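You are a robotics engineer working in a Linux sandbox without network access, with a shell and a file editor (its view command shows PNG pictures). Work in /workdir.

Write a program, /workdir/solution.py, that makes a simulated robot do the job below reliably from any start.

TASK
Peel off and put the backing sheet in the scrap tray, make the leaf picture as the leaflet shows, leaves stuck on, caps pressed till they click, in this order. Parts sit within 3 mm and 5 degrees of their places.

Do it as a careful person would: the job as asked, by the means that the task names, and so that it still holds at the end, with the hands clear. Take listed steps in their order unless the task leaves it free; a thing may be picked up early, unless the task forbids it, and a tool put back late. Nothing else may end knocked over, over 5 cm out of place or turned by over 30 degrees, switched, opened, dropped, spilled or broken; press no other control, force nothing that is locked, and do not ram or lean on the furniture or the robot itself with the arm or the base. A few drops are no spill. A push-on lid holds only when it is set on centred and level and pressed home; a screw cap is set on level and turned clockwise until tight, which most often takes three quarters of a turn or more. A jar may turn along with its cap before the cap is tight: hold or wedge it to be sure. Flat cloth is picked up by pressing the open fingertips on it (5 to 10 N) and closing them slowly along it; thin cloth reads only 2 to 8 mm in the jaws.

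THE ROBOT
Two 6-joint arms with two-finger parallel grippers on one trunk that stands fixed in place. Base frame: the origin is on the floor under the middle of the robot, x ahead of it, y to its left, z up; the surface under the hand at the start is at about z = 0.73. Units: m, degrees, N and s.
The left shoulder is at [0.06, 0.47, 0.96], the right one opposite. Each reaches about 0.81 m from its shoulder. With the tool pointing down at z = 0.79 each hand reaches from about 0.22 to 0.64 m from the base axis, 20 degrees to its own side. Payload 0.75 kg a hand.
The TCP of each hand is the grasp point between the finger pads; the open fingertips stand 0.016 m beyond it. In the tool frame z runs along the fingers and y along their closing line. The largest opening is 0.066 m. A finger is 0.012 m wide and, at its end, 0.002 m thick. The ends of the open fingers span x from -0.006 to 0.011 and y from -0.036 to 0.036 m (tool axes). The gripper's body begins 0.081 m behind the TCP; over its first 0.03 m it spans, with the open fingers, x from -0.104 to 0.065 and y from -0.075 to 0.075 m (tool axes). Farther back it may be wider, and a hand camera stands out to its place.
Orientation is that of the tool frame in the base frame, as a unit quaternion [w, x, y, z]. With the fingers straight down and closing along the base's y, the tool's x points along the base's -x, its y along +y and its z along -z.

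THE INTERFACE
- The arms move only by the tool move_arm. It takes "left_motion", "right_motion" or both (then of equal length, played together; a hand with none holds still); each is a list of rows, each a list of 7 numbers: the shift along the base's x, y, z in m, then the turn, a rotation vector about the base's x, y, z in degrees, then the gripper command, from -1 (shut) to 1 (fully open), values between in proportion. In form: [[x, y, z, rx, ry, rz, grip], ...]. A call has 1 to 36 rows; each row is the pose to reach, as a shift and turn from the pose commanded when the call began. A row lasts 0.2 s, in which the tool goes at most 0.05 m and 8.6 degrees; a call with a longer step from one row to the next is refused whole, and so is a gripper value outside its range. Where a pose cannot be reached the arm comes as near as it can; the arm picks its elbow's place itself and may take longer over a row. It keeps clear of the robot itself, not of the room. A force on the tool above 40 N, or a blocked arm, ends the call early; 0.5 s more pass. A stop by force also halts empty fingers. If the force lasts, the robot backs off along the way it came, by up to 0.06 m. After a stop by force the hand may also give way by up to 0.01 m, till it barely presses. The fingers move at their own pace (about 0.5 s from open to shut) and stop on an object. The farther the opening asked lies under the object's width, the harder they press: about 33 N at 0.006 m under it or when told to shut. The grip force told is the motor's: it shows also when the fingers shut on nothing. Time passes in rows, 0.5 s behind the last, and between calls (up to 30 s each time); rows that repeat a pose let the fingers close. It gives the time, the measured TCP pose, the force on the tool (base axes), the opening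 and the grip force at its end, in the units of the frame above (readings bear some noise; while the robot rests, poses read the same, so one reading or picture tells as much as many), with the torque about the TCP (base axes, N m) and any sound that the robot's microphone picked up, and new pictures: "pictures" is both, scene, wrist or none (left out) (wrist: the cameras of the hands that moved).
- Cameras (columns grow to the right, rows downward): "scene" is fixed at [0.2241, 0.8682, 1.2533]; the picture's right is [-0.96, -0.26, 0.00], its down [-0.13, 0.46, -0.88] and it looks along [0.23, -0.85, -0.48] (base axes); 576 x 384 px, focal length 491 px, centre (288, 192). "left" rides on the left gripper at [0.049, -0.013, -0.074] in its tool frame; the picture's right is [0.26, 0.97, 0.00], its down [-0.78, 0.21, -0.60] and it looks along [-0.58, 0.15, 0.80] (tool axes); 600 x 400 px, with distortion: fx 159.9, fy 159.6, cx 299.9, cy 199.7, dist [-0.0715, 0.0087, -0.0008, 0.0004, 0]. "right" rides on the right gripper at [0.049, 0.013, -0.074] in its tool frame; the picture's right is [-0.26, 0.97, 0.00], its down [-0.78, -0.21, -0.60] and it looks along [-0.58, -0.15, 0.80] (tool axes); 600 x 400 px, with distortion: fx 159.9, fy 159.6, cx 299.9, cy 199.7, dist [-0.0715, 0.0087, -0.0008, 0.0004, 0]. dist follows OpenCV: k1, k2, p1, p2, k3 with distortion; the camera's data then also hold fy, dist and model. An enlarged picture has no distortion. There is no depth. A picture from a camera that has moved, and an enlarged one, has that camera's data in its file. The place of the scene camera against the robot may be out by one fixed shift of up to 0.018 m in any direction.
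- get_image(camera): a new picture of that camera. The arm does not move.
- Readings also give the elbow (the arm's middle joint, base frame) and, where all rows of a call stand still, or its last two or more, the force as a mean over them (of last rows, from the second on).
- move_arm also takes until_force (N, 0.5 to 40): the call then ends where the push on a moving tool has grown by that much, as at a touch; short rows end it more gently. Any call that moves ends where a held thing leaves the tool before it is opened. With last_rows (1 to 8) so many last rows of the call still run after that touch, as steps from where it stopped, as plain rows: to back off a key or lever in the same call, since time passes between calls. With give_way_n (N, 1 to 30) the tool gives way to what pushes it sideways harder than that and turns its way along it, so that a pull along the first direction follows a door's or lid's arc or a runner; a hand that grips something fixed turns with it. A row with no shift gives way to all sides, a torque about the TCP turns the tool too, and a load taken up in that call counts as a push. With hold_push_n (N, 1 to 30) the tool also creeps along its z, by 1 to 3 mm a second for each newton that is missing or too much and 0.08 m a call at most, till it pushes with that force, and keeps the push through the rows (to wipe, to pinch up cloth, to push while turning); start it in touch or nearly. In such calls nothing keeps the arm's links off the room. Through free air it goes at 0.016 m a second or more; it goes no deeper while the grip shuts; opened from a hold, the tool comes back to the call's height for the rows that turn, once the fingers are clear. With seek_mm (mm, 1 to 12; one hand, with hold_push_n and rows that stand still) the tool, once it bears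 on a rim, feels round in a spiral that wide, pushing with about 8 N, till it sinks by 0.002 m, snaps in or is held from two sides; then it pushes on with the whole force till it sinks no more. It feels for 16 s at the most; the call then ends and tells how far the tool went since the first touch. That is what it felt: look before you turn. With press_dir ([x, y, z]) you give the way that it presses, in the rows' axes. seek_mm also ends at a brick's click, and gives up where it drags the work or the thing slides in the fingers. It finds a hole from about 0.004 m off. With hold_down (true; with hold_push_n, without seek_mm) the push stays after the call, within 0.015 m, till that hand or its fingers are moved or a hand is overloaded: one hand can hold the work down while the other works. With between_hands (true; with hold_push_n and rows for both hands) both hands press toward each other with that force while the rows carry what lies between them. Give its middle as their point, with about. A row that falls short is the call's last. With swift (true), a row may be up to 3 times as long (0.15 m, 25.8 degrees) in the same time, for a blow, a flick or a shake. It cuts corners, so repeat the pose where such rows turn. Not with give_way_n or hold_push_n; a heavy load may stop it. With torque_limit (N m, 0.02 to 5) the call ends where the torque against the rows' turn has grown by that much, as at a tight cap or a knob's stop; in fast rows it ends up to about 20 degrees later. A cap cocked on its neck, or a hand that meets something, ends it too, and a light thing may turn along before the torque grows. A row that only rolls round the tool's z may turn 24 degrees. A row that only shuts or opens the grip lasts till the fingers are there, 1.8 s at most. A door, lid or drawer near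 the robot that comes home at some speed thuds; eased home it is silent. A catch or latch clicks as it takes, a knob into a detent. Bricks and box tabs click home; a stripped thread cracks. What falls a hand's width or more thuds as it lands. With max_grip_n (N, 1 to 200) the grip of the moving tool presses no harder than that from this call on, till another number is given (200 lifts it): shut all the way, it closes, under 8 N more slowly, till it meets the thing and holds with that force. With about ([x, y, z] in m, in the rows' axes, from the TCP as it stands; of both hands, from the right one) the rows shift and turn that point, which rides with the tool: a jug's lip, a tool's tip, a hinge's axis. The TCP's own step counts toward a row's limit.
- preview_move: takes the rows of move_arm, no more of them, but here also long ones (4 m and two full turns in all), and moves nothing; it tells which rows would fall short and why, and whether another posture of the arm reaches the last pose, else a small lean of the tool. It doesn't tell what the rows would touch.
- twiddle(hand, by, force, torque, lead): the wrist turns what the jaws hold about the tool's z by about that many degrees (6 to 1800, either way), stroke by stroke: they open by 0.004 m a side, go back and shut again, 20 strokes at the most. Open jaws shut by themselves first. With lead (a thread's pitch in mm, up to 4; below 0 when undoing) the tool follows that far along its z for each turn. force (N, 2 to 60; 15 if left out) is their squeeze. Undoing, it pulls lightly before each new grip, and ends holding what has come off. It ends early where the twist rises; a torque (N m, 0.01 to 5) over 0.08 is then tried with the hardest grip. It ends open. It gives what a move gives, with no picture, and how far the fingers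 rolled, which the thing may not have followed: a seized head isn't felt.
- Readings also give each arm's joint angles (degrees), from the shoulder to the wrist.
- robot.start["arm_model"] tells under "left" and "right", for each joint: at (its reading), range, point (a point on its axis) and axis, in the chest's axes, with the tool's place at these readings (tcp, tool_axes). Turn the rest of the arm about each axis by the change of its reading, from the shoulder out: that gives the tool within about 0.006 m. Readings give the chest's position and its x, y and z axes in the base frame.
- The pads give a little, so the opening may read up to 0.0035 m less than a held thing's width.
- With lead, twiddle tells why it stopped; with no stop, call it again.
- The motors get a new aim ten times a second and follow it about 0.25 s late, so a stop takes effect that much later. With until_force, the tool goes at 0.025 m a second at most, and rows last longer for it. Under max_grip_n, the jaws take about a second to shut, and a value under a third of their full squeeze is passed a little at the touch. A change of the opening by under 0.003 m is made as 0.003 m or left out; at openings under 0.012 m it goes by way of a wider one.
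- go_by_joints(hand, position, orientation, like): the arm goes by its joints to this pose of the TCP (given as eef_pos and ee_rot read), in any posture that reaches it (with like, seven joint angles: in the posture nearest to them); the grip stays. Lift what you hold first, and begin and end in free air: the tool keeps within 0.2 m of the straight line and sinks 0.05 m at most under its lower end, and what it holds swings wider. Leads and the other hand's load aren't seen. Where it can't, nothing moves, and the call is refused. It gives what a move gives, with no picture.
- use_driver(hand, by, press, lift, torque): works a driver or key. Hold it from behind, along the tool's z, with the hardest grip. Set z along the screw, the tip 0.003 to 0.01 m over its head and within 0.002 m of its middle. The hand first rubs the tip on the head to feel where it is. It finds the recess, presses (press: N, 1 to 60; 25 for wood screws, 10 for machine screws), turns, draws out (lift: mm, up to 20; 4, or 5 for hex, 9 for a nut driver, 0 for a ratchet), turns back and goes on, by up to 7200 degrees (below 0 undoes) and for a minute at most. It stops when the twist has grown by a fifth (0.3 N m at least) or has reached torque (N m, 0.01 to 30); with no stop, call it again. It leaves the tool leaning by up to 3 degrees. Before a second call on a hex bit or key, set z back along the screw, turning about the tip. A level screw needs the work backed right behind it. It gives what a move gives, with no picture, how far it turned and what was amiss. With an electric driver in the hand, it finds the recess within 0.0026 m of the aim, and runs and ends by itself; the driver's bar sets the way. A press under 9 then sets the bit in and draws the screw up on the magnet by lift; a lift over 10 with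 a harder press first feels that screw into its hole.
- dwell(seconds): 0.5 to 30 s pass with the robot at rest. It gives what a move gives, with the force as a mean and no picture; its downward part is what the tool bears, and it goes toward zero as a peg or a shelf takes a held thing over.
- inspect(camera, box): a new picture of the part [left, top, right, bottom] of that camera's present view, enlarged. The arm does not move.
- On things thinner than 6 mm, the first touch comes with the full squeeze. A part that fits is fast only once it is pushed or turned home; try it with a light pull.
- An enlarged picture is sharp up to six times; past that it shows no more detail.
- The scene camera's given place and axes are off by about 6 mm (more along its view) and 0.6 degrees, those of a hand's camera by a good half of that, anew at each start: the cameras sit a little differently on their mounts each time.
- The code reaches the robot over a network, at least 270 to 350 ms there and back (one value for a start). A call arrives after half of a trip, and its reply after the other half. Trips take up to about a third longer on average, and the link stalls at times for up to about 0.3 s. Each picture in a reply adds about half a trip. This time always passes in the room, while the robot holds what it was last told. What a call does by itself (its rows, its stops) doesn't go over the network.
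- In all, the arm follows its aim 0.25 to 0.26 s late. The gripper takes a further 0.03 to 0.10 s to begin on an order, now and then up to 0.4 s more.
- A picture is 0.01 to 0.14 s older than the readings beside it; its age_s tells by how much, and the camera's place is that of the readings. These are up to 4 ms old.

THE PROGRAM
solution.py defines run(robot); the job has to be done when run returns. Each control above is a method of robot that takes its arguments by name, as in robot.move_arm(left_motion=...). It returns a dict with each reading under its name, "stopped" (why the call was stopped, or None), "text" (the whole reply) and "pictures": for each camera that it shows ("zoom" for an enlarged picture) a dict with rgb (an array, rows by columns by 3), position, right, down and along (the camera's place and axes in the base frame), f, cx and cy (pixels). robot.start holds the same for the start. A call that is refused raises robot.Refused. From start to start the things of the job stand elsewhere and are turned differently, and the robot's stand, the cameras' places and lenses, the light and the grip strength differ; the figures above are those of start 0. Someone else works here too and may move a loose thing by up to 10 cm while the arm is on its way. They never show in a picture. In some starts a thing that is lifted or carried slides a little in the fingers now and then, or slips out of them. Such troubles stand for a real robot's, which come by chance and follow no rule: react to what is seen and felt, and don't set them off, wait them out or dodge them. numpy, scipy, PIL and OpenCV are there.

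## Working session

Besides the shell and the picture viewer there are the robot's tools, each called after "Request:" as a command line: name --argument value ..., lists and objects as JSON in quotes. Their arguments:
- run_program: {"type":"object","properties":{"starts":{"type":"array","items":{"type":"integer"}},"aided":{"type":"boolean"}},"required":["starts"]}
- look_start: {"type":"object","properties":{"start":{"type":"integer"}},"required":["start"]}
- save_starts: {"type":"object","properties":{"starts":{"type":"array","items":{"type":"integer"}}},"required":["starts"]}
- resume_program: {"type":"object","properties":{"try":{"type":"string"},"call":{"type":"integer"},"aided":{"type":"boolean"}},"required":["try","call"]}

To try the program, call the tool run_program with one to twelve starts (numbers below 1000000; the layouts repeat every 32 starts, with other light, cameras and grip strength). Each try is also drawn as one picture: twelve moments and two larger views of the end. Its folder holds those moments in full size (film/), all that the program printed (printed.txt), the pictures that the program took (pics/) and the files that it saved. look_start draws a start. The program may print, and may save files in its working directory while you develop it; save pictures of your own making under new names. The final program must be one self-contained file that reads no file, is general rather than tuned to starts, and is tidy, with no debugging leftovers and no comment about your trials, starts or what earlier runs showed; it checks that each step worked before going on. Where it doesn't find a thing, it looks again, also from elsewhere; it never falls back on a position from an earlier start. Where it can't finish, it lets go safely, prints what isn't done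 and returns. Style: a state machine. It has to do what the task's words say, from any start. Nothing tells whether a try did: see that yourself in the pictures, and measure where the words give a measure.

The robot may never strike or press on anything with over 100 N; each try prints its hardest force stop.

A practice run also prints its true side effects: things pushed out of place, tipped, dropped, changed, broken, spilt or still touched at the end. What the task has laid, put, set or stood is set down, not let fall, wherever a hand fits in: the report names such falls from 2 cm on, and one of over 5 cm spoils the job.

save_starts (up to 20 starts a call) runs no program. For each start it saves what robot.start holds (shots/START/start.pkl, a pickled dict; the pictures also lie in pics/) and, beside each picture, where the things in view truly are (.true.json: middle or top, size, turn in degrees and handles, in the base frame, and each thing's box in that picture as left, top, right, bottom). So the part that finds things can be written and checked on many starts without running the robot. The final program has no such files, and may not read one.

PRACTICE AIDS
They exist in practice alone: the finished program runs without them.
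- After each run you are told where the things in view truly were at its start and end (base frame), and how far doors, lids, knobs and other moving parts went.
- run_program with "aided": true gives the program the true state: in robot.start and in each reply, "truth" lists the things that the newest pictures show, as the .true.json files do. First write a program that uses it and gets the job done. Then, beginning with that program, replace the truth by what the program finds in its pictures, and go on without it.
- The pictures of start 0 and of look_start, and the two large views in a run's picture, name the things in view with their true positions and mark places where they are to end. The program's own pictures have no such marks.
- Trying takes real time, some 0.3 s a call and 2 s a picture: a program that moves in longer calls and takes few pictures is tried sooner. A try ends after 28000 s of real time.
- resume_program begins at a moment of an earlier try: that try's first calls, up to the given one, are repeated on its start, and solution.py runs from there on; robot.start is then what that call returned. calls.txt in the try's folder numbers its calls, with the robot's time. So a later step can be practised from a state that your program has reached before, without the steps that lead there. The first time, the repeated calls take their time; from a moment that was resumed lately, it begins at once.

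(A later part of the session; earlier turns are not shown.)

```bash
cd /workdir; cat src/c_parts.py src/d_hand.py
```

```text
# ---------------------------------------------------------------- the parts

DARK_INSIDE = np.array([0.4, 0.4, 0.2, 0.0])
FOIL_INSIDE = np.array([0.4, 0.0, -1.0, 0.0])
LESS_RED_INSIDE = np.array([0.9, 0.1, 0.0, 0.0])
WHITE_INSIDE = np.array([-0.9, 0.0, -0.1, 0.0])
BRASS_INSIDE = np.array([0.0, 0.0, 0.0, 1.0])

TABLE_Z = 0.730
BOARD_Z = 0.739
MAT_HALF = 0.105
PANEL_Z = 0.746
PANEL_HALF = 0.092
PANEL_THICK = 0.006
PIN_AT = 0.083
PIN_RADIUS = 0.0023
PIN_HEIGHT = 0.015
PIN_PROFILE = MM * np.array([(2.3, -7.0), (2.3, -1.0), (1.3, 0.0)])
SHEET_HALF = 0.077
TAB_AT = np.array([-0.056, -0.056, 0.0])
TAB_LEAN = 10 * DEG
TRAY_HALF = 0.1
TRAY_RIM_Z = 0.759
TRAY_FLOOR_Z = 0.743
FRAME_THICK = 0.008
BAR_HALF = 0.006
WINDOW_HALF = 0.035
WINDOW_AT = BAR_HALF + WINDOW_HALF
LEAF_THICK = 0.006
LEAF_WALL = 0.003
LEAF_STAND_Z = 0.747
CAP_RADIUS = 0.0075
CAP_HEIGHT = 0.012
CAP_HOLE = 0.00295
CAP_PROFILE = MM * np.array([(7.37, -5.9), (7.37, 3.9), (4.4, 5.9)])
CORNERS = np.array([(1, 1), (1, -1), (-1, 1), (-1, -1)], float)

NARROW_LEAF = MM * np.array([
    (-21.4, -17.8), (-22.4, -14.5), (-23.7, -9.6), (-22.2, -7), (-21, -1.8), (-21.7, 0), (-25.8, 1.6), (-17.8, 5.4),
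    (-18, 6.8), (-20, 7.1), (-27.8, 5.6), (-28, 6.6), (-25.2, 8.2), (-19.7, 9.4), (-14.8, 9), (-15, 17.6),
    (-8.2, 19.2), (-0.4, 24), (4.8, 25), (5.6, 21.9), (6.4, 21.4), (12.6, 21.6), (19.2, 23), (18.2, 20),
    (23.8, 15.6), (28, 13.6), (23.5, 10.3), (22, 6.4), (14.8, 4.2), (14.1, 3.2), (19.7, -0.4), (22.2, -2.6),
    (22.3, -5.7), (24, -9.2), (23.8, -13.4), (12.2, -15), (4.9, -12), (4.3, -13.1), (3.4, -21.4), (1.9, -25),
    (-6.2, -22.4), (-8.8, -23.2), (-13.1, -14), (-17, -16.2), (-20, -18.2)])
BROAD_LEAF = MM * np.array([
    (10.2, -27.7), (2.4, -27), (-0.6, -27.8), (-2.9, -23.1), (-7.4, -19), (-8.2, -20), (-9.7, -26), (-13.2, -13.8),
    (-20.9, -15.2), (-24.4, -14.8), (-26, -13), (-19.6, -12.8), (-15, -11.2), (-19.4, -10.4), (-25, -8.5),
    (-24.8, -7.3), (-22, -6), (-21.6, -4), (-26.4, 3.2), (-25.8, 6.7), (-26.1, 12.5), (-23.7, 11.4), (-18.8, 10.6),
    (-15.8, 20.5), (-13.6, 20.1), (-5.4, 27.9), (-3.5, 23.8), (-0.8, 20.7), (-1.2, 12.3), (3.1, 16), (7.6, 19.5),
    (10.5, 17.8), (16.6, 18.5), (17.6, 14.3), (16.9, 11.6), (17.3, 7.7), (11, 0.8), (11.2, -0.6), (14.7, -0.3),
    (19.6, -1.2), (23, -4.8), (25.8, -5.4), (26.4, -6.8), (21.2, -12.6), (18.9, -14), (18.9, -15.4), (20.7, -17.8),
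    (10.4, -18.4), (8.1, -19.5), (8.2, -21.6)])

# The leaflet's picture, in its order: colour, outline, window of the frame, turn.
DESIGN = (("red", NARROW_LEAF, (1, 1), 25 * DEG),
          ("green", BROAD_LEAF, (1, -1), -25 * DEG),
          ("orange", BROAD_LEAF[::-1] * [1, -1], (-1, 1), 40 * DEG),
          ("purple", NARROW_LEAF[::-1] * [1, -1], (-1, -1), -35 * DEG))


def polygon_edges(corners, contrast, step=0.0018):
    """Edges along a clockwise polygon at z = 0."""
    pieces = []
    corners = np.c_[corners, np.zeros(len(corners))]
    for start, end in zip(corners, np.roll(corners, -1, 0)):
        count, tangent = int(norm(end - start) / step), unit(end - start)
        shares = (np.arange(count)[:, None] + 0.5) / max(count, 1)
        pieces.append(Edges(start + (end - start) * shares, tangent, np.cross(UP, tangent), contrast))
    return sum(pieces[1:], pieces[0])


def square_edges(half, z, contrast, step=0.004, corner=0.003, centre=(0, 0)):
    run = np.linspace(corner - half, half - corner, int(2 * (half - corner) / step) + 1)[:, None]
    sides = [Edges(np.r_[centre, z] + half * along(a) + run * along(a + np.pi / 2), along(a + np.pi / 2), along(a),
                   contrast) for a in np.arange(4) * np.pi / 2]
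    return sum(sides[1:], sides[0])


def crossing(points, eye, z):
    """Where the lines of sight through the points cross the level z."""
    drop = points[:, 2:] - eye[2]
    return (eye + (points - eye) * (z - eye[2]) / np.where(np.abs(drop) < 1e-6, -1e-6, drop))[:, :2]


class Part(Body):
    """A flat thing. Its origin is the middle of its top, which lies at rest_z; wall is how much of its sides shows."""

    half = thick = wall = rest_z = 0.0
    symmetry = np.pi / 2

    def __init__(self, name, outline):
        super().__init__(None, None, self.silhouette)
        self.name, self.outline = name, outline

    def clearance(self, xy):
        """Distance of points, in its own frame, from its outline; below zero inside."""
        return np.abs(xy).max(-1) - self.half

    def silhouette(self, eye):
        edges = self.outline
        facing = ((eye - edges.points) * edges.outward).sum(1) > 0
        points = edges.points - UP * self.wall * facing[:, None]
        clear = np.ones(len(points), bool)
        for depth in (0, self.wall / 2, self.wall):
            clear &= self.clearance(crossing(points + 0.0007 * edges.outward, eye, -depth)) > 0
        return Edges(points, edges.tangents, edges.outward, edges.contrast)[clear]

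    def covers(self, points, eye):
        points, eye = self.pose.inverse()(points), self.pose.inverse()(eye)
        hidden = np.zeros(len(points), bool)
        for z in (0, -self.thick / 2, -self.thick):
            hidden |= (points[:, 2] < z + 0.001) & (self.clearance(crossing(points, eye, z)) < 0.003)
        return hidden

    def corners(self, margin=0.0):
        return self.pose(np.c_[CORNERS * (self.half + margin), np.zeros(4)])


class Mat(Part):
    half, rest_z = MAT_HALF, PANEL_Z - PANEL_THICK - 0.0002

    def __init__(self):
        super().__init__("mat", square_edges(self.half, 0, LESS_RED_INSIDE))

    def covers(self, points, eye):
        return np.zeros(len(points), bool)


class Panel(Part):
    half, thick, rest_z = PANEL_HALF, PANEL_THICK, PANEL_Z

    def __init__(self):
        super().__init__("panel", square_edges(self.half, 0, FOIL_INSIDE, 0.003))


class Sheet(Part):
    half, rest_z = SHEET_HALF, TRAY_FLOOR_Z + 0.0005

    def __init__(self):
        super().__init__("backing sheet", square_edges(self.half, 0, WHITE_INSIDE, corner=0.008))


class Tray(Part):
    half, rest_z = TRAY_HALF, TRAY_RIM_Z
    thick = wall = TRAY_RIM_Z - BOARD_Z

    def __init__(self):
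        super().__init__("scrap tray", square_edges(self.half, 0, LESS_RED_INSIDE, corner=0.016))

    def covers(self, points, eye):
        return super().covers(points, eye) & (self.clearance(self.pose.inverse()(points)[:, :2]) > 0)


class Frame(Part):
    half, rest_z = PANEL_HALF, BOARD_Z + FRAME_THICK
    thick = wall = FRAME_THICK

    def __init__(self):
        edges = square_edges(self.half, 0, DARK_INSIDE)
        for corner in CORNERS:
            window = square_edges(WINDOW_HALF, 0, DARK_INSIDE, corner=0.006, centre=corner * WINDOW_AT)
            edges += Edges(window.points, window.tangents, -window.outward, DARK_INSIDE)
        super().__init__("frame", edges)

    def clearance(self, xy):
        return np.maximum(super().clearance(xy), WINDOW_HALF - np.abs(np.abs(xy) - WINDOW_AT).max(-1))


class Leaf(Part):
    half, thick, wall, rest_z = 0.03, LEAF_THICK, LEAF_WALL, LEAF_STAND_Z + LEAF_THICK
    symmetry, speck, cell = 2 * np.pi, 0.004, 0.0002

    def __init__(self, colour, polygon, window, yaw):
        super().__init__(f"{colour} leaf", polygon_edges(polygon, DARK_INSIDE))
        self.colour, self.polygon = colour, polygon
        self.place = Pose.flat(*np.multiply(window, WINDOW_AT), LEAF_THICK, yaw)
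        inside = cv2.fillPoly(np.zeros((400, 400), np.uint8), [np.round(polygon / self.cell + 200).astype(np.int32)], 1)
        self.distances = self.cell * (cv2.distanceTransform(1 - inside, cv2.DIST_L2, 5)
                                      - cv2.distanceTransform(inside, cv2.DIST_L2, 5))

    def clearance(self, xy):
        cells = np.round(xy / self.cell + 200)
        inner = np.clip(cells, 0, 399).astype(int)
        return self.distances[inner[..., 1], inner[..., 0]] + self.cell * np.linalg.norm(cells - inner, axis=-1)


def ring_edges(radius, z, contrast, count=40):
    angles = np.arange(count) * 2 * np.pi / count
    outward = np.c_[np.cos(angles), np.sin(angles), np.zeros(count)]
    return Edges(radius * outward + UP * z, np.cross(UP, outward), outward, contrast)


def turned_outline(profile, eye, contrast, step):
    """The outline of a convex turned body, whose profile holds radii and heights, as seen from eye."""
    points = np.vstack([ring_edges(radius, z, 0, 48).points for radius, z in profile])
    sight = unit(-eye)
    across = unit(np.cross(sight, [0.8, 0.6, 0.0]))
    flat = (points - eye) @ np.c_[across, np.cross(sight, across)] / ((points - eye) @ sight)[:, None]
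    hull = points[cv2.convexHull(flat.astype(np.float32), returnPoints=False)[:, 0]]
    runs = np.roll(hull, -1, 0) - hull
    lengths = np.linalg.norm(np.cross(runs, sight), axis=1)
    marks, ends = np.arange(step / 2, lengths.sum(), step), np.cumsum(lengths)
    piece = np.searchsorted(ends, marks)
    points = hull[piece] + runs[piece] * (1 - (ends[piece] - marks) / lengths[piece])[:, None]
    return Edges(points, unit(runs[piece]), unit(np.cross(runs[piece], sight)), contrast)


class Cap(Part):
    """Its origin is its middle, and its z points to its closed end."""

    half, rest_z = 0.009, BOARD_Z + CAP_HEIGHT / 2

    def __init__(self):
        super().__init__("cap", None)

    def silhouette(self, eye):
        edges = turned_outline(CAP_PROFILE, eye, BRASS_INSIDE, 0.001)
        return edges + ring_edges(CAP_HOLE, -CAP_HEIGHT / 2, BRASS_INSIDE, 20) if unit(eye)[2] < -0.4 else edges

    def covers(self, points, eye):
        return np.linalg.norm(np.cross(unit(points - eye), self.pose.p - eye), axis=1) < 0.009


class Pin(Part):
    """The end of a corner pin; its origin is the middle of its top."""

    half = 0.004

    def __init__(self):
        super().__init__("pin", None)

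    def silhouette(self, eye):
        edges = turned_outline(PIN_PROFILE, eye, BRASS_INSIDE, 0.0005)
        return edges[edges.points[:, 2] > -0.004]

    def covers(self, points, eye):
        return np.zeros(len(points), bool)


# ---------------------------------------------------------------- the gripper

OPENING = 0.066
FINGER_TIP = np.array([0.0034, 0.0, 0.016])
TIP_HALF = 0.0048
PAD = np.array([(0.0215, 0, -0.046), (0.0082, 0, 0.016), (-0.0014, 0, 0.016), (-0.023, 0, -0.046)])


def finger_shape(gap):
    """The edges of both fingertips that stand against the background, in the tool frame."""
    front, back = FINGER_TIP + [TIP_HALF, gap / 2, 0], FINGER_TIP + [-TIP_HALF, gap / 2, 0]
    lines = ((front, back - front, (0, -1, 1), np.linspace(0.2, 0.8, 6)),
             (back, 0.03 * np.array([-0.345, 0.093, -1]), (-0.5, -1, 0), np.linspace(0.1, 1, 12)),
             (front + [0, 0.0022, 0], 0.03 * np.array([0.207, 0.424, -1]), (1, 0.5, 0.5), np.linspace(0.08, 0.8, 12)))
    edges = [Edges((start + np.outer(shares, run)) * mirror, unit(run) * mirror, unit(outward) * mirror, DARK_INSIDE)
             for start, run, outward, shares in lines for mirror in ([1, 1, 1], [1, -1, 1])]
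    return lambda eye: sum(edges[1:], edges[0])


def finger_solids(gap):
    """Convex pieces that cover both fingers, in the tool frame."""
    blade = [(0.0082, 0, 0.016), (0.0082, 0.0022, 0.016), (-0.0014, 0, 0.016), (-0.0014, 0.0022, 0.016),
             (0.0215, 0.003, -0.046), (0.0215, 0.029, -0.046), (-0.023, 0.006, -0.046), (-0.023, 0.029, -0.046)]
    root = [(x, y, z) for x, z in ((0.018, -0.033), (0.0275, -0.038), (0.031, -0.048), (0.022, -0.072),
                                   (-0.028, -0.072), (-0.022, -0.043)) for y in (0.003, 0.03)]
    return [(np.array(piece) + [0, gap / 2, 0]) * [1, side, 1] for piece in (blade, root) for side in (1, -1)]


def tips_at(point, heading, tilt=0.0):
    """The tool pose that puts the middle of the fingertips at the point."""
    axes = tool_axes(heading, tilt)
    return Pose(point - axes @ FINGER_TIP, axes)


def pads_at(point, heading, tilt, depth):
    """The tool pose that centres the pads on the point, with their lowest corner this far under it."""
    x, _, z = (PAD @ tool_axes(0, tilt).T).T
    z, lowest = z - z.min(), z.argmin()
    middle = (np.interp(depth, z[lowest::-1], x[lowest::-1]) + np.interp(depth, z[lowest:], x[lowest:])) / 2
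    axes = tool_axes(heading, tilt)
    return Pose(point - UP * depth - along(heading) * (middle - x[lowest]) - axes @ PAD[lowest], axes)
# ---------------------------------------------------------------- the hands

OFFSET_SIGMA = np.array([1.2, 1.2, 1.8, 3.0, 2.0, 2.5]) * DEG
PLAY_SIGMA = np.array([0.08, 0.2, 0.2, 0.25, 0.3, 0.4]) * DEG
SHIFT_SIGMA = np.array([0.005, 0.005, 0.002])
SCATTER = np.array([0.055, 0.13, 0.25, 0.1, 0.18, 0.12]) * DEG
STIFFNESS = np.array([2.5, 4.5, 4.8, 1.2, 2.6, 1.0]) / DEG
FINGER_BOX = [210, 100, 390, 220]


class Link:
    """The robot and its newest readings."""

    def __init__(self, robot):
        self.robot = robot
        self.readings = dict(robot.start)

    def call(self, control, **arguments):
        reply = getattr(self.robot, control)(**arguments)
        self.readings.update(reply)
        return reply


def friction(joints):
    """How far each joint trails its aim while it slides."""
    reach = np.sin(joints[1] + 0.2) + np.sin(joints[1] + joints[2])
    return np.array([0.12, 0.2 + 0.43 * reach, 0.5, 0.17, 0.25, 0.12]) * DEG - 0.8 * SCATTER


def heading_of(pose):
    return bearing(np.cross(pose.R[:, 1], UP))


def between(start, end, share):
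    """A pose on the way from start to end; the hand never turns through facing the robot."""
    a, b = heading_of(start), heading_of(end)
    first, last = turn(-UP * a) @ start.R, turn(-UP * b) @ end.R
    rest = turn(share * turn_of(last @ first.T)) @ first
    return Pose(start.p + share * (end.p - start.p), turn(UP * (a + share * (b - a))) @ rest)


class Hand:
    """One arm with its gripper and camera.

    The joints' readings are off by a fixed part and by play; both are estimated from pictures, so that
    pose is where the tool truly is. Friction makes each joint trail its aim; lag holds by how much, for
    either direction, and is learnt from the readings."""

    def __init__(self, link, side):
        self.link, self.side = link, side
        self.mount, self.wide = None, None
        self.error = np.zeros(15)
        self.covariance = np.diag(np.r_[OFFSET_SIGMA, PLAY_SIGMA, SHIFT_SIGMA] ** 2)
        self.joints = joints_of(side, self._read_pose())
        self.aim = self.joints.copy()
        self.sag = np.zeros(6)
        self.grip = 1.0
        self.held, self.hold = None, None

    def reading(self, name):
        return self.link.readings[f"{self.side}_{name}"]

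    def _read_pose(self):
        return Pose(self.reading("eef_pos"), Rotation.from_quat(np.roll(self.reading("ee_rot"), -1)).as_matrix())

    @property
    def gap(self):
        return self.reading("finger_gap")

    @property
    def pose(self):
        return chain_of(self.side, self.joints + self.error[:6] + self.error[6:12])[0].shifted(self.error[12:])

    def joints_for(self, pose):
        return joints_of(self.side, pose.shifted(-self.error[12:])) - self.error[:6] - self.error[6:12]

    def strain(self, pose):
        """0 where the arm takes this pose with ease, 1 at the limit of a joint."""
        _, shoulder, elbow, roll, pitch, twist = self.joints_for(pose) / DEG
        return max(0, (shoulder - 52) / 16, (55 - elbow) / 27, (elbow - 140) / 25, (abs(roll) - 40) / 40,
                   (25 - pitch) / 13, (pitch - 100) / 20, (abs(twist) - 135) / 30)

    def outward(self, point):
        return bearing(point - SHOULDER[self.side])

    def _moved_to(self, joints):
        """Takes new joint readings; the further a joint went, the less is known of its play."""
        travel = np.abs(joints - self.joints)
        kept = np.exp(-travel / (3 * DEG))
        fade = np.r_[np.ones(6), kept, np.ones(3)]
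        noise = np.r_[travel * 0.002 * DEG, PLAY_SIGMA ** 2 * (1 - kept ** 2), np.zeros(3)]
        self.error *= fade
        self.covariance = self.covariance * np.outer(fade, fade) + np.diag(noise)
        self.joints = joints

    def _play(self, aims, **options):
        """Runs rows that take the joints' aim through these values."""
        start = chain_of(self.side, self.aim)[0]
        twists = [chain_of(self.side, aim)[0] - start for aim in aims]
        rows = [[*map(float, t[:3]), *map(float, t[3:] / DEG), float(self.grip)] for t in twists]
        reply = self.link.call("move_arm", **{f"{self.side}_motion": rows}, **options)
        self._moved_to(joints_of(self.side, self._read_pose()))
        self.aim = self.joints.copy() if reply["stopped"] else aims[-1]
        return reply

    def _drive(self, path, trust, loads=0.0, **options):
        """Takes the joints along the path, aiming ahead of each moving one by its friction and its load."""
        here, aims = self.joints, []
        lead = np.zeros(6)
        for joints in path:
            going = np.abs(joints - here) > 0.01 * DEG
            lead = np.where(going, np.sign(joints - here) * friction(joints), lead)
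            here = np.where(going, joints, here)
            aims.append(here + self.sag + lead)
        reply = self._play(aims + loads / STIFFNESS, **options)
        if not reply["stopped"]:
            self.sag += trust * (here - self.joints)
        return reply

    def move(self, *goals, step=0.02):
        """Goes along straight lines through the goals, easing into the last."""
        path, start = [], self.pose
        for goal in goals:
            swing = abs(heading_of(goal) - heading_of(start)) + norm(goal.R[2] - start.R[2])
            count = int(max(norm(goal.p - start.p) / step, swing / (6 * DEG))) + 1
            shares = np.r_[np.arange(1, count), count - np.array([0.4, 0.12, 0])] / count
            path += [self.joints_for(between(start, goal, share)) for share in shares]
            start = goal
        for rows in np.array_split(path, len(path) // 25 + 1):
            self._drive(rows, 0.9)

    def miss(self, goal, point, weights):
        """The weighted shift of a point of the tool, and turn, that are left to go."""
        return np.r_[goal(point) - self.pose(point), (goal - self.pose)[3:]] / weights

    def nudge(self, goal, point, weights):
        """One small step toward the goal, made with as few joints as will do: each brings its scatter."""
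        pose, jacobian = chain_of(self.side, self.joints)
        effect = np.vstack([jacobian[:3] + np.cross(jacobian[3:].T, pose.R @ point).T, jacobian[3:]]) / weights[:, None]
        wanted, best = self.miss(goal, point, weights), (np.inf, None)
        for used in np.ndindex((2,) * 6):
            columns = effect * used
            step = np.linalg.solve(columns.T @ columns + 1000 * np.eye(6), columns.T @ wanted)
            left = norm(wanted - effect @ step)
            cost = left ** 2 + 100 * max(left - 0.7, 0) + norm(columns * SCATTER) ** 2
            if cost < best[0]:
                best = (cost, step)
        return self._drive([self.joints + best[1]], 0.35)

    def settle(self, goal, point=FINGER_TIP, across=0.0007, height=0.001, angle=1.0 * DEG, tries=10):
        """Steps a point of the tool to the goal, within these tolerances."""
        weights = np.array([across, across, height, angle, angle, angle])
        for _ in range(tries):
            if norm(self.miss(goal, point, weights)) < 1:
                return True
            self.nudge(goal, point, weights)
        return norm(self.miss(goal, point, weights)) < 1

    def press(self, goal, point, force, rows=8, **options):
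        """Goes toward the goal and then builds up a downward push at a point of the tool."""
        start = self.pose
        path = [self.joints_for(between(start, goal, share)) for share in np.minimum(np.arange(1, rows + 1) / 3, 1)]
        pose, jacobian = chain_of(self.side, path[-1])
        load = jacobian.T @ np.r_[-UP, np.cross(pose.R @ point, -UP)]
        return self._drive(path, 0, np.outer(force * np.clip((np.arange(rows) - 2) / (rows - 4), 0, 1), load), **options)

    def open_to(self, gap):
        self.grip = 2 * gap / OPENING - 1
        return self.relax()

    def relax(self):
        return self._drive([self.joints] * 2, 0)

    def _placed(self, view):
        view.pose = self.pose @ self.mount.pose @ Pose(R=self.wide.told.R.T @ view.told.R)
        for solid in finger_solids(self.gap):
            view.hide(self.pose(solid))
        return view

    def picture(self):
        self.wide = View(self._drive([self.joints], 0, pictures="wrist")["pictures"][self.side])
        self.mount = self.mount or Body(self._read_pose().inverse() @ self.wide.told, spread_of(0.003, 0.004))
        return self._placed(self.wide)

    def zoom(self, points):
        """An enlarged picture that shows the points; it follows a plain picture from the same place."""
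        pixels = self.wide.project(points)
        low, high = pixels.min(0), pixels.max(0)
        half = np.clip(np.max((high - low) / self.wide.size) * 0.5, 1 / 12, 0.5) * self.wide.size
        middle = np.clip((low + high) / 2, half, self.wide.size - half)
        box = [int(v) for v in np.r_[middle - half, middle + half]]
        return self._placed(View(self.link.call("inspect", camera=self.side, box=box)["pictures"]["zoom"]))

    def calibrate(self):
        """Finds how the camera sits on the hand, from where it sees the fingertips."""
        view = View(self.link.call("inspect", camera=self.side, box=FINGER_BOX)["pictures"]["zoom"])
        view.pose = self.mount.pose @ Pose(R=self.wide.told.R.T @ view.told.R)
        mount, fingers = Body(self.mount.pose, self.mount.spread), Body(Pose(), None, finger_shape(self.gap))
        fit_edges([view], [fingers], mount)
        if fingers.match > 0.6:
            self.mount = mount
        return fingers.match > 0.6

    def fit(self, views, bodies, screens=()):
        """Fits the bodies and this hand's own pose to its views."""
        jacobian = chain_of(self.side, self.joints)[1]
        root = np.linalg.cholesky(self.covariance)
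        carrier = Body(self.pose, np.hstack([jacobian, jacobian, np.eye(6, 3)]) @ root)
        step, covariance = fit_edges(views, bodies, carrier, screens)
        self.error += root @ step
        self.covariance = root @ covariance @ root.T + np.diag(np.r_[np.zeros(6), (0.25 * PLAY_SIGMA) ** 2, np.zeros(3)])
```

```bash
cd /workdir; cat src/e_plan.py src/f_scene.py src/g_job.py; echo ------; cat dbg.py; echo -----; cat exp.py; echo -----; cat lab.py; cat build.sh; cat vv.py
```

```text
# ---------------------------------------------------------------- ways to hold things

TILTS = np.arange(0, 43, 6) * DEG
CARRY = 0.027


class Grasp:
    """How a hand takes a part: tool is the pose of the tool in the frame of the part."""

    def __init__(self, hand, tool, cost):
        self.hand, self.tool, self.cost = hand, tool, cost


def effort(hand, *poses):
    """How awkward the worst of these tool poses is for the arm; from 1 on it is out of reach."""
    return max(max(hand.strain(pose), (abs(heading_of(pose)) / DEG - 80) / 50,
                   0.3 * (np.pi - pose.lean) / TILTS[-1]) for pose in poses)


def best_grasp(hands, holds, *places):
    """The hand and hold (tool pose, cost) that suit all these poses of the part best."""
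    return min((Grasp(hand, tool, cost + effort(hand, *(place @ tool for place in places)))
                for hand in hands for tool, cost in holds), key=lambda grasp: grasp.cost)


def leaf_holds(leaf):
    """Holds between two opposite tips of the leaf, which stay firm when the fingers come a little off."""
    edges = polygon_edges(leaf.polygon, 0, 0.0002)
    angles, offsets, band = np.arange(0, 180, 2) * DEG, np.arange(-18, 18.1, 0.5) * MM, 0.0047
    slopes, middles = np.zeros((2, len(angles), len(offsets)))
    for row, angle in enumerate(angles):
        points, outward = edges.points @ turn(UP * angle), edges.outward @ turn(UP * angle)
        on_pad = np.abs(points[:, 0] - offsets[:, None]) < band
        touches = [np.where(on_pad, side * points[:, 1], -1).argmax(1) for side in (1, -1)]
        line = unit(points[touches[0]] - points[touches[1]])
        for touch, side in zip(touches, (1, -1)):
            at_rim = np.abs(points[touch, 0] - offsets) > band - 0.0003
            normal = np.where(at_rim[:, None], outward[touch], [0, side, 0])
            slopes[row] = np.maximum(slopes[row], np.arccos(np.clip(side * (normal * line).sum(1), -1, 1)))
        middles[row] = (points[touches[0], 1] + points[touches[1], 1]) / 2
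    costs = (0.3 * maximum_filter(slopes, (3, 9)) + 0.7 * uniform_filter(slopes, (5, 11))) + 8 * np.abs(offsets)
    best = np.argwhere((costs == -maximum_filter(-costs, (7, 15))) & (costs < 0.42))
    return [(pads_at(turn(UP * angles[row]) @ [offsets[column], middles[row, column], -0.0015], angles[row] - flip,
                     tilt, 0.0029), costs[row, column]) for row, column in best for flip in (0, np.pi) for tilt in TILTS]


def frame_holds():
    """Holds across a bar of the frame, short of its middle."""
    return [(pads_at(-along(heading) * offset - UP * 0.003, heading, tilt, 0.0035), 4 * offset)
            for heading in np.arange(4) * np.pi / 2 for offset in (0.018, 0.03, 0.045, 0.06) for tilt in TILTS]
# ---------------------------------------------------------------- what lies where

FOUND = 0.45


class Scene:
    """The parts of the job. Those in loose lie in the open at a known place; they are checked in every picture."""

    def __init__(self):
        self.mat, self.panel, self.sheet, self.tray, self.frame = Mat(), Panel(), Sheet(), Tray(), Frame()
        self.leaves = [Leaf(*row) for row in DESIGN]
        self.loose = []

    def lay(self, part, pose, shift=0.003, yaw=3 * DEG):
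        part.pose, part.spread = pose, lying(shift, yaw)
        if part not in self.loose:
            self.loose.append(part)

    def look(self, hand, focus=None):
        """Updates the hand, what it holds and all that it sees; focus holds points to be enlarged."""
        views = [hand.picture()]
        if focus is not None:
            views.append(hand.zoom(focus))
        held = [hand.held] if hand.held else []
        for part in held:
            part.pose, part.spread = hand.pose @ hand.hold, part.slack
            fit_edges(views, held)
            if part.match > FOUND:
                hand.hold = hand.pose.inverse() @ part.pose
        for part in self.loose:
            part.loosen(lying(0.0003, 0.2 * DEG))
        hand.fit(views, [self.mat, *self.loose], held)
        return views
# ---------------------------------------------------------------- the job

CLEAR_Z = 0.805
ORIGIN = np.zeros(3)


class Setback(Exception):
    """A step didn't work."""


class Job:
    def __init__(self, robot):
        self.link = Link(robot)
        self.hands = self.left, self.right = [Hand(self.link, side) for side in SHOULDER]
        self.scene = Scene()

    def park(self, hand):
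        self.travel(hand, Pose((0.28, SHOULDER[hand.side][1] * 0.95, 0.98), tool_axes(0)))

    def travel(self, hand, goal):
        """Goes up, across and down."""
        start = hand.pose
        up, over = (pose.raised(max(CLEAR_Z - pose(FINGER_TIP)[2], 0)) for pose in (start, goal))
        hand.move(up, over, goal, step=0.03)

    def reach_for(self, part, tool, gap=OPENING):
        """Brings the open fingers round the part."""
        hand, scene = self.hand, self.scene
        hand.open_to(gap)
        self.travel(hand, (part.pose @ tool).raised(0.035))
        for height in (0.012, 0):
            part.loosen(lying(0.002, 2 * DEG))
            scene.look(hand, part.corners(0.004))
            if part.match < 0.35:
                raise Setback(f"the {part.name} isn't where it was")
            hand.move((part.pose @ tool).raised(height + 0.002))
            hand.settle((part.pose @ tool).raised(height), across=0.0012, height=0.001 + height / 5, angle=1.5 * DEG)

    def take(self, part):
        hand = self.hand
        hand.open_to(0)
        hand.held, hand.hold = part, hand.pose.inverse() @ part.pose
        self.scene.loose.remove(part)

    def let_go(self, gap=OPENING):
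        hand = self.hand
        hand.relax()
        part, pose = hand.held, hand.pose @ hand.hold
        hand.open_to(gap)
        hand.held = None
        return pose

    def peel(self):
        scene, hand = self.scene, self.right
        self.hand = hand

        def at_tab(base, lean):
            axes = base.R @ turn(lean * along(-np.pi / 4)) @ tool_axes(-np.pi / 4)
            return Pose(base(TAB_AT + UP * 0.011) - axes @ FINGER_TIP, axes)

        lean = min(np.arange(-10, 46, 2.5) * DEG, key=lambda a: hand.strain(at_tab(scene.panel.pose, a)) + 1.2 * a)
        pr('lean', lean / DEG, hand.strain(at_tab(scene.panel.pose, lean)))
        hand.open_to(0.03)
        self.travel(hand, at_tab(scene.panel.pose, lean).raised(0.035))
        scene.look(hand)
        hand.move(at_tab(scene.panel.pose, lean).raised(0.003))
        hand.settle(at_tab(scene.panel.pose, lean), across=0.0015, height=0.0015, angle=2 * DEG)
        scene.look(hand)
        r = hand.open_to(0)
        pr('shut', hand.gap, tw(hand.pose - at_tab(scene.panel.pose, lean)), hand.reading('contact_force'), tru(hand.link.call('get_image', camera='scene'), 'backing', 'foil'))
        hand.move(hand.pose.raised(0.04))
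        pr('lifted', hand.gap, tru(hand.link.call('get_image', camera='scene'), 'backing', 'foil'))
        floor = Pose.flat(*scene.tray.pose.p[:2], TRAY_FLOOR_Z, scene.tray.pose.yaw)
        lean = min(np.arange(-10, 46, 2.5) * DEG, key=lambda a: hand.strain(at_tab(floor, a)) + 1.2 * a)
        hand.move(at_tab(floor, lean).raised(0.045))
        scene.look(hand)
        pr('over', lean / DEG, hand.gap, tru(hand.link.call('get_image', camera='scene'), 'backing', 'foil'))
        hand.move(at_tab(floor, lean).raised(0.008))
        hand.settle(at_tab(floor, lean).raised(0.005), across=0.002, height=0.002, angle=2 * DEG)
        hand.open_to(0.03)
        hand.move(hand.pose.raised(0.04))
        scene.lay(scene.sheet, floor, 0.005, 3 * DEG)
        scene.panel.loosen(lying(0.003, 2 * DEG))
        scene.look(hand)
        pr('put', tru(hand.link.call('get_image', camera='scene'), 'backing', 'foil'))

    def lay_leaf(self, leaf):
        scene = self.scene
        grasp = best_grasp(self.hands, leaf_holds(leaf), leaf.pose, scene.panel.pose @ leaf.place)
        self.use(grasp.hand)
        hand = self.hand
        self.reach_for(leaf, grasp.tool)
        self.take(leaf)
        leaf.slack = spread_of(0.002, 4 * DEG)
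        scene.look(hand, leaf.corners(0.004))
        pr('held', hand.gap, tw(hand.hold.inverse() - grasp.tool), leaf.match)

        def above(height):
            return (scene.panel.pose @ leaf.place @ hand.hold.inverse()).raised(height)

        hand.move(hand.pose.raised(CARRY), above(CARRY))
        for height in (0.009, 0.003):
            scene.look(hand, (hand.pose @ hand.hold)(np.c_[CORNERS * 0.034, np.zeros(4)]))
            pr('carried', hand.gap, tw(hand.hold.inverse() - grasp.tool), leaf.match)
            if height > 0.005:
                hand.move(above(height + 0.002))
            hand.settle(above(height), hand.hold.p, across=0.0008, height=0.001 + height / 5)
        hand.press(above(0), hand.hold.p, self.leaf_force)
        pr('pressed', tw(hand.pose - above(0)), hand.reading('contact_force'))
        scene.lay(leaf, self.let_go(), 0.002)
        hand.move(hand.pose.raised(0.02))
        leaf.pose = scene.panel.pose @ leaf.place
        scene.look(hand, leaf.corners(0.004))
        pr('PLACED', leaf.name, tw(leaf.pose - scene.panel.pose @ leaf.place), leaf.match)
        hand.open_to(0)
        top = pads_at(leaf.pose.p, heading_of(hand.pose), np.pi - hand.pose.lean, 0.0001)
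        hand.move(top.raised(0.005))
        hand.settle(top.raised(0.003), across=0.002, height=0.0015, angle=3 * DEG)
        hand.press(top.raised(-0.0005), FINGER_TIP, 12)
        self.link.call("dwell", seconds=1.5)
        pr('stick', tw(hand.pose - top), hand.reading('contact_force'))
        hand.relax()
        hand.move(top.raised(0.025))
        hand.open_to(OPENING)
        scene.look(hand, leaf.corners(0.004))
        pr('STUCK', leaf.name, tw(leaf.pose - scene.panel.pose @ leaf.place), leaf.match)

    def use(self, hand):
        if hand is not self.hand:
            self.park(self.hand)
        self.hand = hand

    def lay_frame(self):
        scene, frame = self.scene, self.scene.frame
        grasp = best_grasp(self.hands, frame_holds(), frame.pose, scene.panel.pose.raised(FRAME_THICK))
        self.use(grasp.hand)
        hand = self.hand
        pr('grasp', grasp.cost, tw(np.r_[grasp.tool.p, 0, np.pi - grasp.tool.lean, heading_of(grasp.tool)]))
        self.reach_for(frame, grasp.tool, 0.026)
        self.take(frame)
        frame.slack = spread_of(0.002, 2 * DEG)
        scene.look(hand)
        pr('held', hand.gap, tw(hand.hold.inverse() - grasp.tool), frame.match)

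        def above(height):
            return (scene.panel.pose.raised(FRAME_THICK) @ hand.hold.inverse()).raised(height)

        hand.move(hand.pose.raised(0.01))
        scene.look(hand)
        pr('lifted', hand.gap, tw(hand.hold.inverse() - grasp.tool), frame.match)
        hand.move(hand.pose.raised(0.028), above(0.03))
        for height in (0.021, 0.018):
            scene.look(hand)
            pr('carried', hand.gap, tw(hand.hold.inverse() - grasp.tool), frame.match)
            ok = hand.settle(above(height), hand.hold.p, across=0.0006, height=0.0015, angle=0.5 * DEG)
            pr('settled', ok, tw(hand.pose @ hand.hold - scene.panel.pose.raised(FRAME_THICK)))
        for height in (0.011, 0.005, 0):
            hand.press(above(height), hand.hold.p, 4)
            pr('down', height, tw(hand.pose @ hand.hold - scene.panel.pose.raised(FRAME_THICK)), hand.reading('contact_force'))
        self.let_go(0.022)
        hand.move(hand.pose.raised(0.03))
        scene.loose.remove(scene.panel)
        scene.lay(frame, scene.panel.pose.raised(FRAME_THICK))
        frame.spread = spread_of(0.003, 2 * DEG)
        scene.look(hand)
        pr('FRAME', tw(frame.pose - scene.panel.pose.raised(FRAME_THICK)), frame.match, now(self, 'frame', 'foil', 'inked'))
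------


# ======== dev helpers
import pickle, time
np.set_printoptions(precision=2, suppress=True, linewidth=220)
def pr(*a): print(*a, file=open('out.txt', 'a'))
def tw(x): return np.r_[x[:3] * 1e3, x[3:] / DEG]
def tru(r, *names):
    T = r.get('truth') or []
    if isinstance(T, dict): T = T.get('things', T)
    return [(t['name'][:7], t['centre'], t['yaw'], t['tilt']) for t in T if 'centre' in t and any(n in t['name'] for n in names)]
MOT = []
_play0 = Hand._play
def _play1(self, aims, **o):
    q0, a0 = self.joints, self.aim
    r = _play0(self, aims, **o)
    MOT.append(dict(side=self.side, q0=q0, a0=a0, aims=np.array(aims), q=self.joints, F=np.r_[self.reading('contact_force'), self.reading('ft_torque')], t=r['time_s'], qr=self.reading('joint angles'), stop=r['stopped']))
    extra = [l for l in r['text'].split('\n') if not l.startswith(('left_', 'right_', 'chest', 'time_s', 'left joints', 'right joints', 'stops so far'))]
    if extra or r['stopped']: pr('   REPLY', r['time_s'], extra, r['stopped'])
    return r
Hand._play = _play1
VIEWS = []
def keep(tag, view, *bodies):
    VIEWS.append((tag, dict(rgb=view.rgb, focal=view.focal, centre=view.centre, dist=view.dist, size=view.size, p=view.pose.p, R=view.pose.R, hidden=np.packbits(view.hidden)),
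                  [b.edges_in(view, bodies).points for b in bodies]))
def dump():
    pickle.dump(MOT, open('mot.pkl', 'wb')); pickle.dump(VIEWS, open('views.pkl', 'wb'))
_look0 = Scene.look
def _look1(self, hand, *a, **k):
    p0 = hand.pose; views = _look0(self, hand, *a, **k); B = [self.mat, *self.loose] + ([hand.held] if hand.held else [])
    if hand.held: hand.held.pose = hand.pose @ hand.hold
    for v in views: keep(len(VIEWS), v, *B)
    pr('      look', len(VIEWS) - 1, hand.side[0], tw(hand.pose - p0), ' '.join('%s %.2f/%d' % (b.name[:5], b.match, b.in_sight) for b in B if b.in_sight > 10))
    return views
Scene.look = _look1
def things(r):
    T = r['truth']; return T.get('things', T) if isinstance(T, dict) else T
def aided_job(robot):
    job = Job(robot); S = job.scene
    t = [t for t in things(robot.start) if t['name'] == 'picture work board'][0]
    P = Pose.flat(t['centre'][0] + 0.06, t['centre'][1], PANEL_Z)
    S.mat.pose = Pose.flat(*P.p[:2], S.mat.rest_z); S.lay(S.panel, P, .001, .01); S.lay(S.frame, Pose.flat(*(P.p + [0, .25, .001]), 2 * DEG), .001, .01)
    S.lay(S.tray, Pose.flat(P.p[0], P.p[1] - .245, TRAY_RIM_Z), .001, .01)
    for leaf, y, yaw in zip(S.leaves, (.045, .135, -.135, -.045), (-12, 15, 8, -20)): S.lay(leaf, Pose.flat(P.p[0] - .17, P.p[1] + y, .753, yaw * DEG), .001, .02)
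    job.park(job.right)
    for h, dy in ((job.left, .08), (job.right, -.12)):
        at = P.p + [-.13, dy, .12]; job.travel(h, tips_at(at, 0, 10 * DEG)); h.picture(); pr('calib', h.calibrate()); S.look(h)
        if h is job.left: job.park(h)
    job.hand = job.right
    return job
def resumed_job(robot, P, side, framed=False):
    job = Job(robot); S = job.scene; P = Pose.flat(*P, PANEL_Z)
    S.mat.pose = Pose.flat(*P.p[:2], S.mat.rest_z); S.lay(S.panel, P, .004, .02)
    if framed: S.lay(S.frame, P.raised(FRAME_THICK), .004, .03); S.loose.remove(S.panel)
    job.hand = h = job.left if side == 'left' else job.right
    h.open_to(OPENING); job.travel(h, tips_at(P.p + [-.13, .08 if side == 'left' else -.12, .12], 0, 10 * DEG)); h.picture(); pr('calib', h.calibrate()); S.look(h)
    return job
def now(job, *names): return tru(job.link.call('get_image', camera='scene'), *names)
-----
def run(robot):
    job = Job(robot); out = []
    t = [t for t in things(robot.start) if t['name'] == 'picture work board'][0]
    P = np.array([t['centre'][0] + 0.06, t['centre'][1], PANEL_Z])
    def grab(h, tag, boxes):
        r = h._drive([h.joints], 0, pictures="wrist")
        pics = [r['pictures'][h.side]] + [h.link.call("inspect", camera=h.side, box=b)["pictures"]["zoom"] for b in boxes]
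        for p in pics: p['rgb'] = cv2.imencode('.png', p['rgb'])[1]
        out.append(dict(tag=tag, side=h.side, pics=pics, boxes=boxes, readings={k: v for k, v in h.link.readings.items() if k.startswith(h.side)}, truth=things(r)))
    tiles = [[0, 0, 300, 200], [300, 0, 600, 200]]
    job.park(job.left)
    for h, s in ((job.right, -1), (job.left, 1)):
        h.move(tips_at(np.array([0.41, s * 0.10, 1.03]), -s * 15 * DEG, 20 * DEG), step=.04); grab(h, 'far', [FINGER_BOX])
        h.move(tips_at(np.array([P[0] - 0.15, P[1] * .7 + s * 0.2, 0.95]), -s * 15 * DEG, 0), step=.04); grab(h, 'near', tiles + [FINGER_BOX])
        job.park(h)
    pickle.dump(dict(P=P, out=out), open('survey.pkl', 'wb'))
    if abs(P[0] - .46) + abs(P[1] - .072) < .01:
        import re
        h = job.left; start = chain_of(h.side, h.aim)[0]; res = []
        for z in (0.732, 0.77):
            for tilt in (-30, -18, -12, -6, 0, 6, 12, 24, 42):
                for hd in (-80, -50, -25, 0, 25, 50, 80):
                    if tilt > 10 and hd < -30: continue
                    goal = tips_at(np.array([0.12, 0.15, z]), hd * DEG, tilt * DEG); mid = goal.shifted([0.2, 0, 0]); rows = [m - start for m in (mid.raised(.06), mid, goal)]
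                    r = robot.preview_move(left_motion=[[*map(float, t[:3]), *map(float, t[3:] / DEG), 0.0] for t in rows])
                    m = re.search(r'row 3: ([^;]*); short by ([0-9.]+)', r['text'])
                    res.append((z, tilt, hd, m and m.group(1), m and 0.12 + float(m.group(2))))
        pr({k: v for k, v in r.items() if k != 'truth'}); pickle.dump(res, open('probe.pkl', 'wb'))
-----
import glob,pickle,json,time
for _f in sorted(glob.glob('/workdir/src/[a-y]_*.py')): exec(compile(open(_f).read(),_f,'exec'))
from PIL import Image
np.set_printoptions(precision=2,suppress=True,linewidth=200)
def readpose(r,h):
    q=r[h+'_ee_rot']; return Pose(r[h+'_eef_pos'],Rotation.from_quat([*q[1:],q[0]]).as_matrix())
def show(view,bodies=(),hid=True,k=1):
    im=view.rgb.copy()
    if hid:
        cs,_=cv2.findContours(view.hidden,cv2.RETR_LIST,cv2.CHAIN_APPROX_SIMPLE); cv2.drawContours(im,cs,-1,(0,120,255))
    if k!=1: im=cv2.resize(im,None,fx=k,fy=k,interpolation=cv2.INTER_CUBIC)
    for b,col in zip(bodies,[(255,0,255),(0,255,0),(255,255,0),(0,255,255),(255,0,0)]*3):
        e=b.shape(b.pose.inverse()(view.pose.p)).placed(b.pose); uv=view.project(e.points)
        for u in (uv[view.shows(uv)]+0.5)*k-0.5: cv2.circle(im,(int(u[0]*8+.5),int(u[1]*8+.5)),7,col,-1,cv2.LINE_AA,3)
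    return im
def sheet(ims,cols=3,out='/tmp/m.png',scale=1):
    ims=[cv2.resize(i,None,fx=scale,fy=scale,interpolation=cv2.INTER_AREA) if scale!=1 else i for i in ims]
    h=max(i.shape[0] for i in ims); w=max(i.shape[1] for i in ims); M=np.zeros((h*-(-len(ims)//cols),w*cols,3),np.uint8)
    for k,i in enumerate(ims): M[k//cols*h:,k%cols*w:][:i.shape[0],:i.shape[1]]=i
    Image.fromarray(M).save(out)
def tw(x): return np.r_[x[:3]*1e3,x[3:]/DEG]
def loadviews(run):
    out=[]
    for tag,d,pts in pickle.load(open(run+'/views.pkl','rb')):
        v=View.__new__(View); v.rgb=d['rgb']; v.colour=with_blueness(v.rgb.astype(np.float32)); v.focal,v.centre,v.dist,v.size=d['focal'],d['centre'],d['dist'],d['size']; v.pose=Pose(d['p'],d['R'])
        v.hidden=np.unpackbits(d['hidden'])[:v.size.prod()].reshape(v.size[::-1]); v.tag=tag; v.pts=pts; out.append(v)
    return out
def drawn(v,hid=False,dots=True):
    im=v.rgb.copy()
    if hid: cv2.drawContours(im,cv2.findContours(v.hidden,cv2.RETR_LIST,cv2.CHAIN_APPROX_SIMPLE)[0],-1,(0,120,255))
    for p,col in zip(v.pts*dots,[(255,0,255),(0,255,0),(255,255,0),(0,255,255),(255,0,0)]*5):
        uv=v.project(p)
        for u in uv[v.shows(uv)]: cv2.circle(im,(int(u[0]*8+.5),int(u[1]*8+.5)),6,col,-1,cv2.LINE_AA,3)
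    cv2.putText(im,str(v.tag),(4,14),0,.5,(0,0,0),3); cv2.putText(im,str(v.tag),(4,14),0,.5,(255,255,255),1)
    return im
def nominal_mount(side):
    s = 1 if side == "left" else -1
    u, _, v = np.linalg.svd(np.array([[0.2564 * s, 0.9666, 0], [-0.7758, 0.2056 * s, -0.5966],
                                      [-0.5765, 0.1533 * s, 0.8025]]).T)
    return Pose((0.0486, -0.0129 * s, -0.074), u @ v)


#!/bin/bash
cd /workdir; python - "$@" <<'P'
import sys,glob
parts=[open(f).read().strip('\n') for f in sorted(glob.glob('src/[a-y]_*.py'))+sys.argv[1:]]
open('solution.py','w').write('\n\n\n'.join(parts)+'\n')
P
python -m py_compile solution.py
import sys
from lab import *
run=sorted(glob.glob('runs/'+sys.argv[1]+'*'))[0]; V=loadviews(run)
idx=eval('np.r_[%s]'%sys.argv[2]) if len(sys.argv)>2 else range(len(V))
sheet([drawn(V[i],'h' in sys.argv[3:],'n' not in sys.argv[3:]) for i in idx if i<len(V)],3 if len(idx)!=4 else 2)
```

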